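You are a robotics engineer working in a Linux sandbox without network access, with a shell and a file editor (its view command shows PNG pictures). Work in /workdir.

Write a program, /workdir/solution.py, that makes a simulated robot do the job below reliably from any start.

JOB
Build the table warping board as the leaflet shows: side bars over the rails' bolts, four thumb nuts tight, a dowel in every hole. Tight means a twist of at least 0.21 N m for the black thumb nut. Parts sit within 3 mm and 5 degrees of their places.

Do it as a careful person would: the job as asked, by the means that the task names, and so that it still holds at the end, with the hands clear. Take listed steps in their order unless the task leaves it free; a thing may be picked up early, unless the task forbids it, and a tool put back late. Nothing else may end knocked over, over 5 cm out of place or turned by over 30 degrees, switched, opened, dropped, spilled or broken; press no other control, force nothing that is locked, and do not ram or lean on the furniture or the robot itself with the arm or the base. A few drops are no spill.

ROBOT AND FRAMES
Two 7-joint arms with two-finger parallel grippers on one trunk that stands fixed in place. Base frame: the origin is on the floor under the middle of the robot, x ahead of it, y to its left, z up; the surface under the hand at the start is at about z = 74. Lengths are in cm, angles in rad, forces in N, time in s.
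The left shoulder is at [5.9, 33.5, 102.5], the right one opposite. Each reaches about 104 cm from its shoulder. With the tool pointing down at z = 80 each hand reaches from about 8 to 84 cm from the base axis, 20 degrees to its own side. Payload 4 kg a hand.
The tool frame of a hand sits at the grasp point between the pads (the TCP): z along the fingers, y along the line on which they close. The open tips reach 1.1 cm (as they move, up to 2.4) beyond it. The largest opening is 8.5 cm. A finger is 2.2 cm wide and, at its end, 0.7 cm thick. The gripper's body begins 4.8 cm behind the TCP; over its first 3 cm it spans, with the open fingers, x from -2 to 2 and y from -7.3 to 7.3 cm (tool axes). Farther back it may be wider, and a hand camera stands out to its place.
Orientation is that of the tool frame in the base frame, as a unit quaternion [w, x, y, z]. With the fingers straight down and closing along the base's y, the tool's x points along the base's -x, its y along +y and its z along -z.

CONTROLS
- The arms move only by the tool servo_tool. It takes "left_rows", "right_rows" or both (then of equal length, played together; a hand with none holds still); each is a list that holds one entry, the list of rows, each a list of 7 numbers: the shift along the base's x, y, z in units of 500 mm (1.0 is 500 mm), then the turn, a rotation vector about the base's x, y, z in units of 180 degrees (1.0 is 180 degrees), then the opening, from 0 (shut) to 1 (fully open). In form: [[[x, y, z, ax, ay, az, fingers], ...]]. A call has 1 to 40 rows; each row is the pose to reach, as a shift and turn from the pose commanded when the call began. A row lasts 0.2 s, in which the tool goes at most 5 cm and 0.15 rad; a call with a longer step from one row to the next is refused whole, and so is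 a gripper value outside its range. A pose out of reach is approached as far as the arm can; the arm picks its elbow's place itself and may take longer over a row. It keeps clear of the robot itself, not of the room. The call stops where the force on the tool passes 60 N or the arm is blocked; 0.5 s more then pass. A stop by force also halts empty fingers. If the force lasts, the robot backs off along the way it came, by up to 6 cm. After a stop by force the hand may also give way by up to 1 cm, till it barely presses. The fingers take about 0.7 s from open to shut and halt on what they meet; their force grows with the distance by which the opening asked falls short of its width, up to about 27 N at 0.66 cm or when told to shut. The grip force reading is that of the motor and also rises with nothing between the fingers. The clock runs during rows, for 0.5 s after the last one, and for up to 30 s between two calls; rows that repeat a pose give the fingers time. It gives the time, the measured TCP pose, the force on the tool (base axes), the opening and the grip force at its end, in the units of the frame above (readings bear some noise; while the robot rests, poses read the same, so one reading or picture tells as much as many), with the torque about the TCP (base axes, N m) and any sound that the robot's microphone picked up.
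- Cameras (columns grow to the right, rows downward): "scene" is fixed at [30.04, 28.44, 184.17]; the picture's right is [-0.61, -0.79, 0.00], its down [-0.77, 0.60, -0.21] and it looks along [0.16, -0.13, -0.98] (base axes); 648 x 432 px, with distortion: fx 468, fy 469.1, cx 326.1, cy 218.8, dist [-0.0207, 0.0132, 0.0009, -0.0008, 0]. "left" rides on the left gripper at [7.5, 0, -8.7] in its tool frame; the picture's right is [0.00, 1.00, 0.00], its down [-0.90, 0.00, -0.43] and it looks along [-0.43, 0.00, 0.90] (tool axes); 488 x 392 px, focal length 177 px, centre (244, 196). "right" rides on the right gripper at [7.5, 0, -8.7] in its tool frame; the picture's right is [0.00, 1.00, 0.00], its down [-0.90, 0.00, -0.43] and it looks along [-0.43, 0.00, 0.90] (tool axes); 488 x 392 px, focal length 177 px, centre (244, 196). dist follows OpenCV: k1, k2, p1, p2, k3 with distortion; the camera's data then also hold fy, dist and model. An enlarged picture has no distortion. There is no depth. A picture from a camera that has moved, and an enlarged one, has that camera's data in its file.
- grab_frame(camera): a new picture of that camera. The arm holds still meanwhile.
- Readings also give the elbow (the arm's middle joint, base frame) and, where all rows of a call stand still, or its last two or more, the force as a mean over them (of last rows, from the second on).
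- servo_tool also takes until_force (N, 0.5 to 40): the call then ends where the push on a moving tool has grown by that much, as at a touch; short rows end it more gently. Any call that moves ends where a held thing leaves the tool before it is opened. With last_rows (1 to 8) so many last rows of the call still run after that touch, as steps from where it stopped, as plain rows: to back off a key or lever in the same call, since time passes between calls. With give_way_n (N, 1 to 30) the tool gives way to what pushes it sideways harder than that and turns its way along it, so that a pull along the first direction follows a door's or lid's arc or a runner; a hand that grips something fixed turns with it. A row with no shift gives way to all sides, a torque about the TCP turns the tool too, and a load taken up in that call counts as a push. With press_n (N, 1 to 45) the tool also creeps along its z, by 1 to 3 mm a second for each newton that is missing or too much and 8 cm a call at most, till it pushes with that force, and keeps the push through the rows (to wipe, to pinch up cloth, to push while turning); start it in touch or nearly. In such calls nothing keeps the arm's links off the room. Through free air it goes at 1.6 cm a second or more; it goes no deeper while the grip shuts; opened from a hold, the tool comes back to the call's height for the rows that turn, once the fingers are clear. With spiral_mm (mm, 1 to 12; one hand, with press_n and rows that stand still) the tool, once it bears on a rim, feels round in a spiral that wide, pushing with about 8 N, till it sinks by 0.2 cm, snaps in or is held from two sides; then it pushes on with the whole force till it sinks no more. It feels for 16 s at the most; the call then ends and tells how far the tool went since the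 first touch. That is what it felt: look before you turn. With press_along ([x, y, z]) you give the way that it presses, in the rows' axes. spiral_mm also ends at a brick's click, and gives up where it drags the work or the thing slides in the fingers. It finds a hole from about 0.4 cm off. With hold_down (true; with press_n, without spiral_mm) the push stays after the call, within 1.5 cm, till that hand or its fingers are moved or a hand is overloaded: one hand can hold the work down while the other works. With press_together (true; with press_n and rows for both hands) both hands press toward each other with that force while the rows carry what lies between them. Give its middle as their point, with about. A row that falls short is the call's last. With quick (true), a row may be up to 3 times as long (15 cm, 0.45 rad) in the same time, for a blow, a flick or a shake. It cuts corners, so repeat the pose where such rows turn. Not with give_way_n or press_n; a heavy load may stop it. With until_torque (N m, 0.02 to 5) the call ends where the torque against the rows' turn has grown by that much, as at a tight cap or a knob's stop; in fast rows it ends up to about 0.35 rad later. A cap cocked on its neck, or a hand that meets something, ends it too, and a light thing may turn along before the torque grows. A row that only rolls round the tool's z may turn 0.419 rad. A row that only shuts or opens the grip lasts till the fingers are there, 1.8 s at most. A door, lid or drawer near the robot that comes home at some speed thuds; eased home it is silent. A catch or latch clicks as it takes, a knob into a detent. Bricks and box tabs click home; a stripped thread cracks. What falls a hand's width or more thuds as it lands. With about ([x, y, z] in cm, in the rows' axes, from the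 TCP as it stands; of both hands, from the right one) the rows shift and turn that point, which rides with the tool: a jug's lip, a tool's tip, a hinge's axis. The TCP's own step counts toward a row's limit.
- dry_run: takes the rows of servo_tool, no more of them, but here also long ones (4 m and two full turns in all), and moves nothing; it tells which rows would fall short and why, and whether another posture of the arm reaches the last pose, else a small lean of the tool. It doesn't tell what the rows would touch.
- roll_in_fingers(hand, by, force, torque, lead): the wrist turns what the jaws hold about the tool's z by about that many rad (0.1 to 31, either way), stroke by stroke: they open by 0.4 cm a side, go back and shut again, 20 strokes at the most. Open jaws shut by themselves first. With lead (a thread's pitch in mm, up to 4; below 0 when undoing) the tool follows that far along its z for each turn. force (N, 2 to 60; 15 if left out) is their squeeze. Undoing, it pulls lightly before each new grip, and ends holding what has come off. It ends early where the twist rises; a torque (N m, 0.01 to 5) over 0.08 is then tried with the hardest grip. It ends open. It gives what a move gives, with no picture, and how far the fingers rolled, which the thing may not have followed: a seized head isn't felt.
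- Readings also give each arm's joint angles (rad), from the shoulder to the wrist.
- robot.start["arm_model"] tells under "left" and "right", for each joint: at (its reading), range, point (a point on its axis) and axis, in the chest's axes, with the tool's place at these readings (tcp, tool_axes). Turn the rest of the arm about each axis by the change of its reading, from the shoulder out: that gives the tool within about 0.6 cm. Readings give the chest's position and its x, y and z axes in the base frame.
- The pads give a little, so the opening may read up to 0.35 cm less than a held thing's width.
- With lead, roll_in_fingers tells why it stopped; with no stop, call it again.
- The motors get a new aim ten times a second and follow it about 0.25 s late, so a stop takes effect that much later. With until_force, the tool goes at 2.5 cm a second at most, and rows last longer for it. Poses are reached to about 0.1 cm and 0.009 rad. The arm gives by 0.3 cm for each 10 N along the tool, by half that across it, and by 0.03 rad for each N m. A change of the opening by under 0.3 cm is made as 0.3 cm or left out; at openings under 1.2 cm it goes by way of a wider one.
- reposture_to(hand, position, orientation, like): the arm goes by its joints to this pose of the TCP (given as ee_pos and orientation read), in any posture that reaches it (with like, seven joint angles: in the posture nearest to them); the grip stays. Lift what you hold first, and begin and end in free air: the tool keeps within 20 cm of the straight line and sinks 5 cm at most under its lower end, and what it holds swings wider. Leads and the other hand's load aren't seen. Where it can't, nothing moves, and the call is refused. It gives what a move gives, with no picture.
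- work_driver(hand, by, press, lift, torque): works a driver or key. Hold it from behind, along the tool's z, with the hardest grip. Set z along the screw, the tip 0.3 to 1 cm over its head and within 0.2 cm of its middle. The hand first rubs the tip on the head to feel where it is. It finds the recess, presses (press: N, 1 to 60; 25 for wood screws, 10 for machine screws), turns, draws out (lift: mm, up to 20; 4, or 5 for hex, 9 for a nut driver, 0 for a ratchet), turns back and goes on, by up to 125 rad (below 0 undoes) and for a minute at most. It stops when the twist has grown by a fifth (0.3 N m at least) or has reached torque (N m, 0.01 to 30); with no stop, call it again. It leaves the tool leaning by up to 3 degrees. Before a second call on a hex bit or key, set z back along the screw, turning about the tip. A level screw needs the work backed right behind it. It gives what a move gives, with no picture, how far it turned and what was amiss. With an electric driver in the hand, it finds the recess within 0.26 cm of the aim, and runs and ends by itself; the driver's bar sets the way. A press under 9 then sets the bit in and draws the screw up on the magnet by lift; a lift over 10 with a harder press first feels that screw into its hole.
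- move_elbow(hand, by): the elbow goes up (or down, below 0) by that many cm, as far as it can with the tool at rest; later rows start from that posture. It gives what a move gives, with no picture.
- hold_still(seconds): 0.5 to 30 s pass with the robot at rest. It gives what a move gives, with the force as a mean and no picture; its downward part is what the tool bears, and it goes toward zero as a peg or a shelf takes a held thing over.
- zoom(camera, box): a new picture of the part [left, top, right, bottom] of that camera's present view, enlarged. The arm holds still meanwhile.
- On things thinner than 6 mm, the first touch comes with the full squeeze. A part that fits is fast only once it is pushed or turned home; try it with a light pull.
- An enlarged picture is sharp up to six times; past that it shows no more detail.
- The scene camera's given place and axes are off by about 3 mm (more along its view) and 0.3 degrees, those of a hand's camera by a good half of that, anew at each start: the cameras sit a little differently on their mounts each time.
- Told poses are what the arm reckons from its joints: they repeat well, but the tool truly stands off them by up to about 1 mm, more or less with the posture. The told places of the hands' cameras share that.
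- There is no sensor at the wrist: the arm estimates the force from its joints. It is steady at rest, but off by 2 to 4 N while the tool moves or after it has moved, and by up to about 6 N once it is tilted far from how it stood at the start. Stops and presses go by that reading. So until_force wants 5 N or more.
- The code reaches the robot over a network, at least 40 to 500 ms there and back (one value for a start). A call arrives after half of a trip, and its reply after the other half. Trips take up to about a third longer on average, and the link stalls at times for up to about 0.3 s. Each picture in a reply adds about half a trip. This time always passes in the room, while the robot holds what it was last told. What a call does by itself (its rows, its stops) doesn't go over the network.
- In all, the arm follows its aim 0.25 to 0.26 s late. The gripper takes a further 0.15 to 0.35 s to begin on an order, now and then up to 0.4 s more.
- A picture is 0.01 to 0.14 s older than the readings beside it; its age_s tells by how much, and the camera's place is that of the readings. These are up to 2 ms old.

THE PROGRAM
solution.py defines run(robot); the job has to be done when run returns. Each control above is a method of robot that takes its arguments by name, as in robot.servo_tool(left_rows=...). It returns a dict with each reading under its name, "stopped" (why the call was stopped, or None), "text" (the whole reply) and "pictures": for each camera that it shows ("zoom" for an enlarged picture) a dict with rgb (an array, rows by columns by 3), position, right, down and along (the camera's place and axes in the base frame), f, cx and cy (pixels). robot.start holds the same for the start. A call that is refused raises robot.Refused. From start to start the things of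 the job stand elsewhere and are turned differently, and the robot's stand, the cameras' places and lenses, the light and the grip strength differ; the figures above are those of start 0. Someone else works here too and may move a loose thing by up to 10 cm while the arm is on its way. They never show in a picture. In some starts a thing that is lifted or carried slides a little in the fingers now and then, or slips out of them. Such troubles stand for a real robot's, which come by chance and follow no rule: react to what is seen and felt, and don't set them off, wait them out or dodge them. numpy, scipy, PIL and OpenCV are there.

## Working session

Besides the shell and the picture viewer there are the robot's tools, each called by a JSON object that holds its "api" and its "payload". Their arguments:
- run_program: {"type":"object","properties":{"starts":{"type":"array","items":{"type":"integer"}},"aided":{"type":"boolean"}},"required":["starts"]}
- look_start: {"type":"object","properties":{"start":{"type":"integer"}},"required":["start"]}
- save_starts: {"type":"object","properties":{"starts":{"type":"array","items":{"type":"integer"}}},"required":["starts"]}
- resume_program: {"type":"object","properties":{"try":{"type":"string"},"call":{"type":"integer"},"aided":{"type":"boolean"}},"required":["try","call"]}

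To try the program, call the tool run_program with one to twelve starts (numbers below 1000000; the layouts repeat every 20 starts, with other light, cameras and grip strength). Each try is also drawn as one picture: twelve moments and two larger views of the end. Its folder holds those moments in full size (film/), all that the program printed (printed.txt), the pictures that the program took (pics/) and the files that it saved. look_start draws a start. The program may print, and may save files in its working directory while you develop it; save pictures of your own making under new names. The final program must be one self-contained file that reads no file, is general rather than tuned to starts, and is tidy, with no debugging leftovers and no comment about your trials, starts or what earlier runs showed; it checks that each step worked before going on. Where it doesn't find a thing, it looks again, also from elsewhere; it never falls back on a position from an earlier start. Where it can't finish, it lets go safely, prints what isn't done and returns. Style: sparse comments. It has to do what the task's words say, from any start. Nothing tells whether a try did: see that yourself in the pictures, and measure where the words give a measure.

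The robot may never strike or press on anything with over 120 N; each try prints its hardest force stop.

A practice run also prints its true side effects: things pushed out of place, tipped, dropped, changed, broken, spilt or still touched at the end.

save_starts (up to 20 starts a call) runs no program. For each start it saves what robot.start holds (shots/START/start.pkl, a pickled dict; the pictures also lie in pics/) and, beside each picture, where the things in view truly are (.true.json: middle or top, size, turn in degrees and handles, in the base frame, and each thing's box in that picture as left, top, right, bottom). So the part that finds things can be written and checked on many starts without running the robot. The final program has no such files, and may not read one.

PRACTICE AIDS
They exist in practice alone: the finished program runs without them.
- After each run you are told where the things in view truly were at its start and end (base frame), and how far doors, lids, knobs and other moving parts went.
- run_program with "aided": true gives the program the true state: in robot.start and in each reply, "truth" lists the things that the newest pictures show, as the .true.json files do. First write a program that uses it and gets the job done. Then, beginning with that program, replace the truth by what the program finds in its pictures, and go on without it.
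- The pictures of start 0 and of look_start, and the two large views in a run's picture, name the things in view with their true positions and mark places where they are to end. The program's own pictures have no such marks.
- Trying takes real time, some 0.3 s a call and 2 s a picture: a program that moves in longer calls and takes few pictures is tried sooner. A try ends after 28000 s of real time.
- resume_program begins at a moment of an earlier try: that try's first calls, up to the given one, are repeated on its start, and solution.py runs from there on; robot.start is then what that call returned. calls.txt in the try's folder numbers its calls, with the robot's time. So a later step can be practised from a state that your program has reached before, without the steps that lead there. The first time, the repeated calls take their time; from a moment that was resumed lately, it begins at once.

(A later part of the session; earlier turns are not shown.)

View /workdir/tmp/m.png

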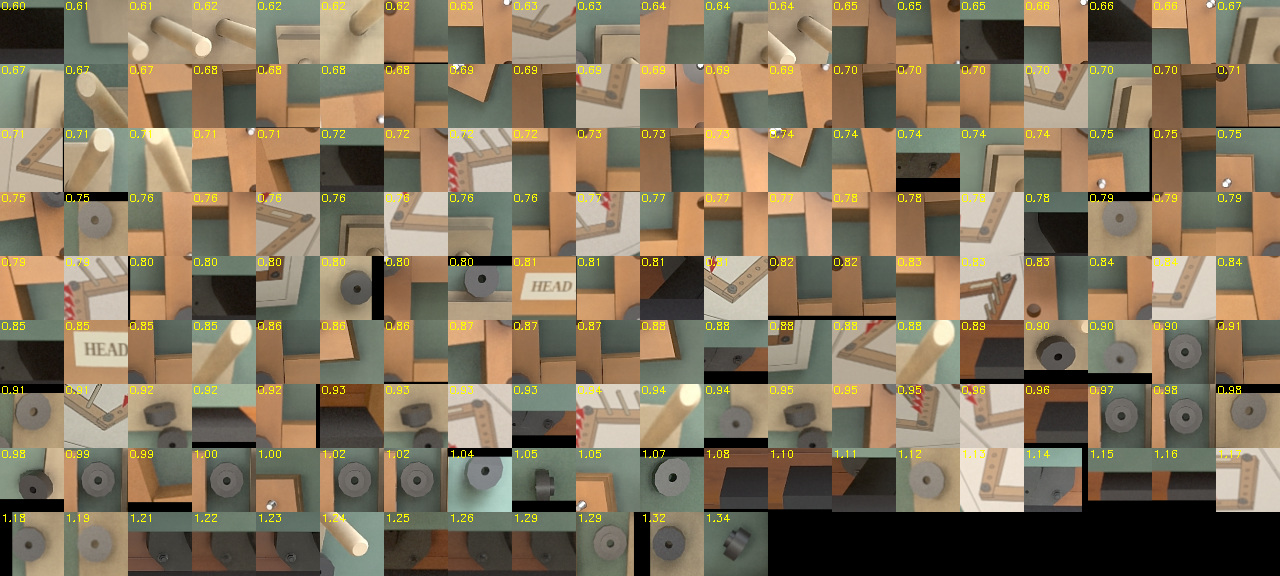

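```bash
cd /workdir && ls && wc -l src/*.py
```

```text
bak
build.sh
ev
lg
lib0.py
pics
runs
shots
solution.py
src
start0
tmp
   383 src/a_core.py
   144 src/a_image.py
   231 src/b_beams.py
    32 src/c_calib.py
   103 src/d_nuts.py
   124 src/e_dowels.py
   142 src/f_plan.py
   230 src/g_bench.py
   151 src/h_frame.py
   296 src/i_nuts.py
   336 src/j_dowels.py
    17 src/k_run.py
    53 src/z_debug.py
  2242 total
```

```bash
cd /workdir && cat src/a_core.py src/a_image.py
```

```text
"""Builds the table warping board: rails, side bars, thumb nuts, dowels. Lengths in cm, angles in rad."""
import itertools

import cv2
import numpy as np
from scipy import ndimage
from scipy.optimize import least_squares
from scipy.spatial.distance import cdist
from scipy.spatial.transform import Rotation

PI = np.pi
UP = np.array([0.0, 0.0, 1.0])
FULL_OPENING = 8.5
UPPER_ARM, FOREARM, WRIST_LENGTH = 42.1, 31.4, 31.0
PARKING = {"left": (32, 60, 108), "right": (34, -45, 108)}
EASY_POSTURE = [0.0, 0.2, 0.0, 1.6, 0.0, 1.3, 0.0]
CAMERA_PLACE = np.array([7.5, 0.0, -8.8])
CAMERA_AXES = Rotation.from_euler("y", -0.4445).as_matrix() @ np.array([[0, -1, 0], [1, 0, 0], [0, 0, 1.0]])


class Trouble(Exception):
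    """A step did not work out as it should."""


def wrap(angle, period=2 * PI):
    return (angle + period / 2) % period - period / 2


def unit(angle):
    return np.array([np.cos(angle), np.sin(angle), 0.0])


def normalised(vectors):
    return vectors / np.maximum(np.linalg.norm(vectors, axis=-1, keepdims=True), 1e-9)


def about_z(angle):
    return Rotation.from_euler("z", angle).as_matrix()


def at_height(point, z):
    return np.array([point[0], point[1], z], float)


def tool_axes(angles):
    """Axes of a tool that points down at angles (yaw, pitch, roll) = 0."""
    return Rotation.from_euler("ZYX", angles).as_matrix() @ np.diag([-1.0, 1.0, -1.0])


def tool_angles(axes, near_yaw):
    yaw, pitch, roll = Rotation.from_matrix(axes @ np.diag([-1.0, 1.0, -1.0])).as_euler("ZYX")
    return np.array([near_yaw + wrap(yaw - near_yaw), pitch, roll])


def circle(count):
    return np.array([unit(angle) for angle in np.linspace(0, 2 * PI, count, endpoint=False)])


def plane_grid(centre, half, step):
    """Points of a level patch; rows run along x and columns along y."""
    half = np.broadcast_to(half, 2)
    x, y = np.meshgrid(*(np.arange(-h, h + 1e-6, step) for h in half), indexing="ij")
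    return np.stack([x, y, 0 * x], -1) + centre


def apart(a, b):
    """Level distance."""
    return np.linalg.norm(np.asarray(a)[..., :2] - np.asarray(b)[..., :2], axis=-1)


def tip_depth(opening):
    """How far the fingertips reach beyond the TCP."""
    return np.interp(opening, [2.0, 3.4, 4.6, 6.0, 8.5], [2.41, 2.3, 2.16, 1.9, 1.07])


def facing(point, distance, angles, ahead=1.5):
    """The tool pose that has the point that far beyond the TCP and a little toward the camera."""
    return np.r_[point - tool_axes(angles) @ [ahead, 0, distance], angles]


class Pose:
    def __init__(self, pos, axes):
        self.pos, self.axes = np.array(pos, float), np.array(axes, float)

    @classmethod
    def flat(cls, pos, yaw):
        return cls(pos, about_z(yaw))

    def __call__(self, points):
        return self.pos + np.asarray(points, float) @ self.axes.T

    def __mul__(self, other):
        return Pose(self(other.pos), self.axes @ other.axes)

    def inverse(self):
        return Pose(-self.pos @ self.axes, self.axes.T)

    def nudged(self, change):
        return self * Pose(change[:3], Rotation.from_rotvec(change[3:]).as_matrix())

    @property
    def yaw(self):
        return np.arctan2(self.axes[1, 0], self.axes[0, 0])

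    @property
    def tilt(self):
        return np.arccos(min(abs(self.axes[2, 2]), 1.0))


class View:
    """A picture of a hand camera with the tool pose that it was taken from."""

    def __init__(self, picture, tcp, mount):
        self.rgb = np.asarray(picture["rgb"], np.float32)
        self.f = picture["f"]
        self.centre = np.array([picture["cx"], picture["cy"]])
        left, _, right = np.linalg.svd(np.stack([picture[k] for k in ("right", "down", "along")], 1))
        self.tool = left @ right @ CAMERA_AXES.T
        self.tcp = np.array(tcp, float)
        self.set_mount(mount)

    def set_mount(self, mount):
        self.origin = self.tcp + self.tool @ (CAMERA_PLACE + mount[:3])
        self.axes = self.tool @ Rotation.from_rotvec(mount[3:]).as_matrix() @ CAMERA_AXES

    def project(self, points):
        local = (np.asarray(points, float) - self.origin) @ self.axes
        return self.centre + self.f * local[..., :2] / np.maximum(local[..., 2:], 1e-3)

    def rays(self, pixels):
        flat = (np.asarray(pixels, float) - self.centre) / self.f
        return np.concatenate([flat, np.ones_like(flat[..., :1])], -1) @ self.axes.T

    def on_plane(self, pixels, z):
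        rays = self.rays(pixels)
        return self.origin + rays * ((z - self.origin[2]) / rays[..., 2])[..., None]

    def sample(self, points, image=None):
        """Colours where the points fall in the picture; NaN outside it."""
        pixels = (self.project(points) - 0.5).astype(np.float32)
        image = self.rgb if image is None else image
        return cv2.remap(image, pixels[..., 0], pixels[..., 1], cv2.INTER_LINEAR, borderValue=(np.nan,) * 4)

    def in_front(self, points):
        """Whether the points lie in the part of the picture that the gripper leaves free."""
        local = (points - self.origin) @ self.axes
        return local[..., 1] < 0.13 * local[..., 2]

    def patch(self, z, step, half=45):
        """A level grid over what the picture shows."""
        width, height = self.rgb.shape[1::-1]
        return plane_grid(self.on_plane([width / 2, height / 3], z), min(half * 200 / self.f + 4, half), step)


class Arm:
    def __init__(self, robot, side):
        self.robot, self.side = robot, side
        model = robot.start["arm_model"][side]
        self.shoulder = np.array(robot.start["chest position"]) + np.array(model["point"][1])
        self.partner, self.calibrated = None, False
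        self.roll_sign = -np.sign(np.dot(model["axis"][6], model["tool_axes"][2]))
        self.lens = robot.start["pictures"].get(side) or robot.grab_frame(camera=side)["pictures"][side]
        self.mount = np.zeros(6)
        self.read(robot.start, anew=True)
        self.opening = min(self.width, FULL_OPENING)
        self.adopt()

    def read(self, reply, anew=False):
        self.pos = np.array(reply[self.side + "_ee_pos"], float)
        w, x, y, z = reply[self.side + "_orientation"]
        self.axes = Rotation.from_quat([x, y, z, w]).as_matrix()
        self.width = reply[self.side + "_gripper_width"]
        self.joints = np.array(reply[self.side + "_joint angles"], float)
        near_yaw = self.easy_yaw(self.pos) + self.roll_sign * self.joints[6] if anew else self.angles[0]
        self.angles = tool_angles(self.axes, near_yaw)
        self.reply = reply

    def adopt(self, share=1.0):
        """Draws the reckoned command toward the measured pose."""
        if share == 1.0:
            self.aim = np.r_[self.pos, self.angles]
        else:
            self.aim = self.aim + share * (np.r_[self.pos, self.angles] - self.aim)

    def easy_yaw(self, point):
        """The yaw at which the last joint is in the middle of its range."""
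        return PI + np.arctan2(point[1] - self.shoulder[1], point[0] - self.shoulder[0])

    def yaw_near(self, point, yaw, period=2 * PI):
        easy = self.easy_yaw(point)
        return easy + wrap(yaw - easy, period)

    def reach_margin(self, point, angles=(0, 0, 0)):
        wrist = np.asarray(point, float) - WRIST_LENGTH * tool_axes(angles)[:, 2]
        span = np.linalg.norm(wrist - self.shoulder, axis=-1)
        return np.minimum(span - 24.5, 72.0 - span)

    def at_ease(self, pose):
        """Whether a pose is in reach with the elbow up, and the wrist bent down and off its stops."""
        axes = tool_axes(pose[3:])
        way = pose[:3] - WRIST_LENGTH * axes[:, 2] - self.shoulder
        span = np.linalg.norm(way)
        if not 24.8 < span < 71.7:
            return False
        dip = np.arccos((span ** 2 + FOREARM ** 2 - UPPER_ARM ** 2) / (2 * FOREARM * span)) - np.arcsin(way[2] / span)
        along, _, over = Rotation.from_euler("ZY", [np.arctan2(way[1], way[0]), dip]).as_matrix().T @ axes
        return over[2] < -0.2 and along[2] > -0.32 and abs(np.arctan2(along[1], along[0])) < 2.6

    def can_work(self, pose, height):
        """Whether the arm can come down to a pose from that height, clear of the trunk and of its partner."""
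        wrist = pose[:3] - WRIST_LENGTH * tool_axes(pose[3:])[:, 2]
        return (abs(pose[3] - self.easy_yaw(pose)) < 2.3 and wrist[0] > 15
                and apart(wrist, PARKING[self.partner.side]) > 15
                and self.at_ease(pose) and self.at_ease(np.r_[pose[:2], height, pose[3:]]))

    def can_turn(self, start, end):
        """Whether the wrist stays at ease between two tilted poses."""
        return max(abs(start[4]), abs(end[4])) < 0.35 or all(map(self.at_ease, np.linspace(start, end, 7)[1:-1]))

    def effort(self, pose):
        """Small where the wrist is at ease and the hand on its own side."""
        return 0.03 * abs(pose[3] - self.easy_yaw(pose)) + 0.005 * abs(pose[1] - self.shoulder[1])

    def pose_for(self, goal, held, near_yaw=None):
        """The pose that brings a held thing to its goal."""
        hand = goal * held.inverse()
        return np.r_[hand.pos, tool_angles(hand.axes, self.aim[3] if near_yaw is None else near_yaw)]

    def pose(self, pos=None, yaw=None, pitch=None, roll=None):
        pose = self.aim.copy()
        if pos is not None:
            pose[:3] = pos
        if yaw is not None:
            pose[3:] = yaw, 0.0, 0.0
        if pitch is not None:
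            pose[4] = pitch
        if roll is not None:
            pose[5] = roll
        return pose

    def play(self, poses, **options):
        """One servo call through the poses, one a row."""
        start = tool_axes(self.aim[3:])
        rows = [[*((pose[:3] - self.aim[:3]) / 50),
                 *(Rotation.from_matrix(tool_axes(pose[3:]) @ start.T).as_rotvec() / PI),
                 self.opening / FULL_OPENING] for pose in poses]
        reply = self.robot.servo_tool(**{self.side + "_rows": [np.array(rows).tolist()]}, **options)
        self.read(reply)
        self.aim = np.array(poses[-1], float)
        miss = np.r_[self.pos, self.angles] - self.aim
        arrived = not reply["stopped"] and np.linalg.norm(miss[:3]) < 0.6 and np.abs(miss[3:]).max() < 0.06
        self.adopt(0.15 if arrived and "press_n" not in options else 1.0)
        return arrived

    def follow(self, waypoints, speed=18.0, opening=None, rest=0, **options):
        """Straight legs through the waypoints; tells whether the last one was reached."""
        if opening is not None:
            self.opening = float(np.clip(opening, 0, FULL_OPENING))
        poses, last = [], self.aim
        for target in waypoints:
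            step = target - last
            count = max(np.linalg.norm(step[:3]) / (0.2 * speed), np.abs(step[3:]).sum() / 0.14, 1)
            count = int(np.ceil(count - 1e-6))
            poses += [last + step * (k + 1) / count for k in range(count)]
            last = target
        poses += [last] * rest
        while poses:
            count = 1
            while (count < min(40, len(poses)) and np.abs(poses[count][:3] - self.aim[:3]).max() < 48
                   and np.abs(poses[count][3:] - self.aim[3:]).sum() < 3.0):
                count += 1
            if not self.play(poses[:count], **options):
                return False
            poses = poses[count:]
        return True

    def move(self, pos=None, yaw=None, pitch=None, roll=None, **options):
        return self.follow([self.pose(pos, yaw, pitch, roll)], **options)

    def settle(self, target, points=((0, 0, 0),), tolerance=0.04, **options):
        """Comes at a pose afresh until friction leaves these points of the tool's frame close to their places."""
        self.go(target, **options)
        wanted = Pose(target[:3], tool_axes(target[3:]))(points)
        for count in range(8):
            if apart(self.hand(points), wanted).max() < tolerance * (1 + count / 6):
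                break
            aim = self.aim + 0.3 * (target - np.r_[self.pos, self.angles])
            self.play([aim + [0.2, 0.2, 0.4, 0.03, 0, 0]] * 2 + [aim])
        log("settled", count, apart(self.hand(points), wanted).max().round(3))

    def route(self, target, height):
        """Up to the height, across and down."""
        start, end = self.aim.copy(), target.copy()
        start[2], end[2] = max(start[2], height), max(end[2], height)
        return [b for a, b in zip((self.aim, start, end), (start, end, target)) if np.abs(b - a).max() > 1e-6] or [target]

    def unwind(self):
        """Takes the joints back to an easy posture, high over the table."""
        place = np.array([40, self.shoulder[1], 112])
        for _ in range(4):
            relief = -0.1 * self.roll_sign * self.joints[6]
            yaw = self.aim[3] + self.easy_yaw(place) - self.easy_yaw(self.pos) + 4 * relief
            if self.follow(self.route(self.pose(place, yaw), 96)):
                break
            self.follow([self.aim + [0, 0, 0.5, relief, 0, 0]])
        self.read(self.robot.reposture_to(hand=self.side, position=place.tolist(), orientation=[0, 1, 0, 0],
                                          like=EASY_POSTURE), anew=True)
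        self.adopt()
        log("unwound", self.joints)

    def fly(self, target, height, **options):
        """Goes to a pose by way of a height; where its joints have wound up, the arm first takes them back."""
        shoulder, wrist, bend = np.abs(self.joints[[0, 2]]).max(), abs(self.joints[4]), self.joints[5]
        if height and not self.holds and (shoulder > 1.9 or wrist > 1.6 or bend < 0.15):
            self.unwind()
        arrived = self.follow(self.route(target, height), **options)
        if height and not arrived and not self.reply["stopped"] and self.at_ease(target):
            self.unwind()
            arrived = self.follow(self.route(target, height), **options)
        return arrived

    def park(self):
        place = PARKING[self.side]
        if np.linalg.norm(self.pos - place) > 6:
            self.fly(self.pose(place, PI), 100)
        if np.linalg.norm(self.pos - place) > 10:
            raise Trouble(f"the {self.side} arm cannot get out of the way")

    def travel(self, target, height, **options):
        """Only one arm works at a time."""
        self.partner.park()
        return self.fly(target, height, **options)

    def grip(self, opening):
        self.move(opening=opening)

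    @property
    def hand(self):
        return Pose(self.pos, self.axes)

    @property
    def holds(self):
        return self.width > self.opening + 0.5

    def go(self, target, height=0.0, **options):
        if not self.travel(target, height, **options):
            raise Trouble(f"the {self.side} hand did not get where it should ({self.reply['stopped'] or 'out of reach'})")

    def lower(self, place, speed=1.5, force=6):
        """Goes down to a place or height unless a touch stops it twice in one spot; gives the height that is left."""
        place = at_height(self.aim, place) if np.isscalar(place) else place
        for _ in range(4):
            before = self.pos[2]
            if self.move(place, speed=speed, until_force=force) or before - self.pos[2] < 0.12:
                break
        return self.pos[2] - place[2]

    def rise(self, by, **options):
        return self.move(self.aim[:3] + by * UP, **{"speed": 8, **options})

    def check_hold(self, width, name):
        if abs(self.width - width) > 0.4 or "left the tool" in (self.reply.get("stopped") or ""):
            raise Trouble(f"the {name} is not in the fingers")

    def viewpoint(self, point, distance, yaw=None, ahead=1.5):
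        """The most upright pose within reach that has the point in plain view, that far beyond the TCP."""
        yaw = self.easy_yaw(point) if yaw is None else yaw
        poses = [facing(point, distance, (yaw, pitch, 0), ahead) for pitch in (0, 0.15, -0.15, 0.3, -0.3, 0.45, 0.6)]
        return max(poses, key=lambda pose: min(self.reach_margin(pose[:3], pose[3:]), 0.5))

    def look(self, points=None, margin=0.0):
        """A picture, enlarged around the points where they are given."""
        if points is None:
            return View(self.robot.grab_frame(camera=self.side)["pictures"][self.side], self.pos, self.mount)
        points = (np.reshape(points, (-1, 1, 3)) + margin * circle(8)).reshape(-1, 3)
        local = (self.hand.inverse()(points) - CAMERA_PLACE) @ CAMERA_AXES
        pixels = [self.lens["cx"], self.lens["cy"]] + self.lens["f"] * local[:, :2] / np.maximum(local[:, 2:], 1.0)
        half = np.array(self.lens["rgb"].shape[1::-1]) / 2
        low, high = np.clip(pixels.min(0), 0, 2 * half), np.clip(pixels.max(0), 0, 2 * half)
        size = half * np.clip(np.max((high - low) / (2 * half)), 1 / 6, 0.99)
        middle = np.clip((low + high) / 2, size, 2 * half - size)
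        reply = self.robot.zoom(camera=self.side, box=np.r_[middle - size, middle + size].tolist())
        return View(reply["pictures"]["zoom"], self.pos, self.mount)


def blurred(image, sigma):
    return cv2.GaussianBlur(image, (0, 0), sigma)


def brightness(rgb):
    return np.log(rgb.mean(-1) + 6)


def redness(rgb):
    return np.log((rgb[..., 0] + 4) / (rgb[..., 1] + 4))


def greenness(rgb):
    """High on the table, near zero on grey things, whatever the colour cast."""
    return np.log((rgb[..., 1] + 4) ** 2 / ((rgb[..., 0] + 4) * (rgb[..., 2] + 4)))


def wood_light(rgb):
    """Highest on the upper faces of the rails and bars."""
    return rgb[..., 0] - 0.6 * rgb[..., 1]


def tint(rgb):
    """Colour as brightness and two hues, scaled so that 1 is a clear difference."""
    return np.stack([brightness(rgb) / 0.25, redness(rgb) / 0.14, greenness(rgb) / 0.22], -1)


def pick_pixels(image, pixels):
    pixels = (pixels - 0.5).astype(np.float32)
    return cv2.remap(image, pixels[..., 0], pixels[..., 1], cv2.INTER_LINEAR, borderMode=cv2.BORDER_REPLICATE)


def outline(view, skin, pitch):
    """Points on the outline of a convex body and their outward directions in the picture."""
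    pixels = view.project(skin)
    hull = cv2.convexHull(pixels.astype(np.float32), returnPoints=False).ravel()
    points, normals = [], []
    for a, b in zip(hull, np.roll(hull, -1)):
        count = int(np.linalg.norm(skin[b] - skin[a]) / pitch) + 1
        points += [skin[a] + (k + 0.5) / count * (skin[b] - skin[a]) for k in range(count)]
        side = pixels[b] - pixels[a]
        normals += [np.array([side[1], -side[0]]) / (np.linalg.norm(side) + 1e-9)] * count
    return np.array(points), np.array(normals)


def mean_under(image, mask):
    return cv2.filter2D(image.astype(np.float32), -1, (mask / mask.sum()).astype(np.float32))


def ring_mean(image, inner, outer):
    size = int(np.ceil(outer))
    distance = np.hypot(*np.mgrid[-size:size + 1, -size:size + 1])
    return mean_under(image, (distance >= inner) & (distance <= outer))


def shifted_round(image, radius, count):
    """For each cell, the values on a circle around it."""
    return np.stack([np.roll(image, np.round(radius * way[:2]).astype(int), (0, 1)) for way in circle(count)])


def peaks(image, threshold, spacing):
    cells = np.argwhere((image == ndimage.maximum_filter(image, spacing)) & (image > threshold))
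    return tuple(cells[np.argsort(-image[tuple(cells.T)])].T)


def summit(values, offsets):
    """Where each row of values peaks, and whether that is a true peak."""
    best = 1 + values[:, 1:-1].argmax(1)
    before, top, after = (values[np.arange(len(best)), best + k] for k in (-1, 0, 1))
    shift = np.clip(0.5 * (before - after) / np.minimum(before - 2 * top + after, -1e-6), -0.5, 0.5)
    return offsets[best] + shift * (offsets[1] - offsets[0]), top >= np.maximum(before, after)


def slopes(profiles, offsets, blur):
    sigma = max(blur / (offsets[1] - offsets[0]), 1)
    return ndimage.gaussian_filter1d(np.nan_to_num(profiles), sigma, 1, order=1, mode="nearest")


def steepest(profiles, offsets, blur):
    """Where each profile rises most steeply, and whether that can be trusted."""
    found, good = summit(slopes(profiles, offsets, blur), offsets)
    return found, good & np.isfinite(profiles).all(1)


def soften(errors):
    """Keeps stray edge points from pulling a fit."""
    return np.sign(errors) * np.sqrt(np.log1p(errors ** 2))


def fit_circle(view, image, centre, radius, search):
    """The level circle near the centre where the image rises going outward, and the share of it that shows."""
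    pixel = np.linalg.norm(view.origin - centre) / view.f
    around = circle(40)
    spots = plane_grid(centre, search, 0.06).reshape(-1, 1, 3)
    inner, outer = (view.sample(spots + (radius + gap) * around, image) for gap in (-0.1, 0.1))
    rise = np.nan_to_num(outer - inner)
    centre = spots[np.argmax(np.clip(rise, None, np.percentile(rise, 97)).mean(1)), 0]
    for reach in (0.16, 0.1):
        offsets = np.linspace(-1, 1, 31) * (reach + pixel)
        profiles = view.sample(centre + around[:, None] * (radius + offsets)[:, None], image)
        found, good = steepest(profiles, offsets, 1.2 * pixel)
        good &= profiles[:, -6:].mean(1) - profiles[:, :6].mean(1) > 0.08
        ways = np.c_[around[:, :2], np.ones(40)][good]
        fit = least_squares(lambda v: np.r_[soften((ways @ v - found[good]) / 0.03), v / [1, 1, 0.02]], np.zeros(3))
        centre = centre + [*fit.x[:2], 0]
    return centre, np.sum(np.abs(ways @ fit.x - found[good]) < 0.03 + 0.5 * pixel) / 40


def colour_steps(colours, pixels, normals, offsets):
    """How sharply the colour changes along the normals."""
    profiles = pick_pixels(colours, pixels[:, None] + offsets[:, None] * normals[:, None])
    return np.linalg.norm(slopes(profiles, offsets, 1.3), axis=-1) / (offsets[1] - offsets[0])


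def fit_body(views, edges, start, freedom, reaches, change=(0,) * 6):
    """Refines a pose by the colour steps along edges(view, pose); freedom is the expected size of its errors.

    Each of several views may be a little off. Also gives the least share of the edges that a view bears out."""
    freedom = np.r_[freedom, np.full(2 * len(views), 0.04 if len(views) > 1 else 0.0005)]
    pose, change = start.nudged(change), np.r_[change, np.zeros(2 * len(views))]
    colours = [tint(blurred(view.rgb, 0.8)) for view in views]
    for reach in reaches:
        seen = []
        for view, image, shift in zip(views, colours, change[6:].reshape(-1, 2)):
            points, normals = edges(view, pose)
            scale = view.f / np.linalg.norm(view.origin - points.mean(0))
            pixels = view.project(points) + scale * shift
            offsets = np.linspace(-1, 1, 41) * (reach * scale + 1.5)
            steps = colour_steps(image, pixels, normals, offsets)
            found, good = summit(steps, offsets)
            good &= steps.max(1) > 0.08
            seen.append((view, pose.inverse()(points), normals, pixels + found[:, None] * normals, scale, good))

        def errors(values):
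            trial, shifts = start.nudged(values[:6]), values[6:].reshape(-1, 2)
            return [np.sum(((view.project(trial(points)) - pixels) / scale + shift) * normals, 1)[good]
                    for (view, points, normals, pixels, scale, good), shift in zip(seen, shifts)]

        change = least_squares(lambda v: np.r_[soften(np.concatenate(errors(v)) / (0.3 * reach)), v / freedom],
                               change, x_scale=freedom, max_nfev=25).x
        pose = start.nudged(change[:6])
    return pose, min(np.sum(np.abs(error) < 0.06) / len(entry[1]) for entry, error in zip(seen, errors(change)))
```

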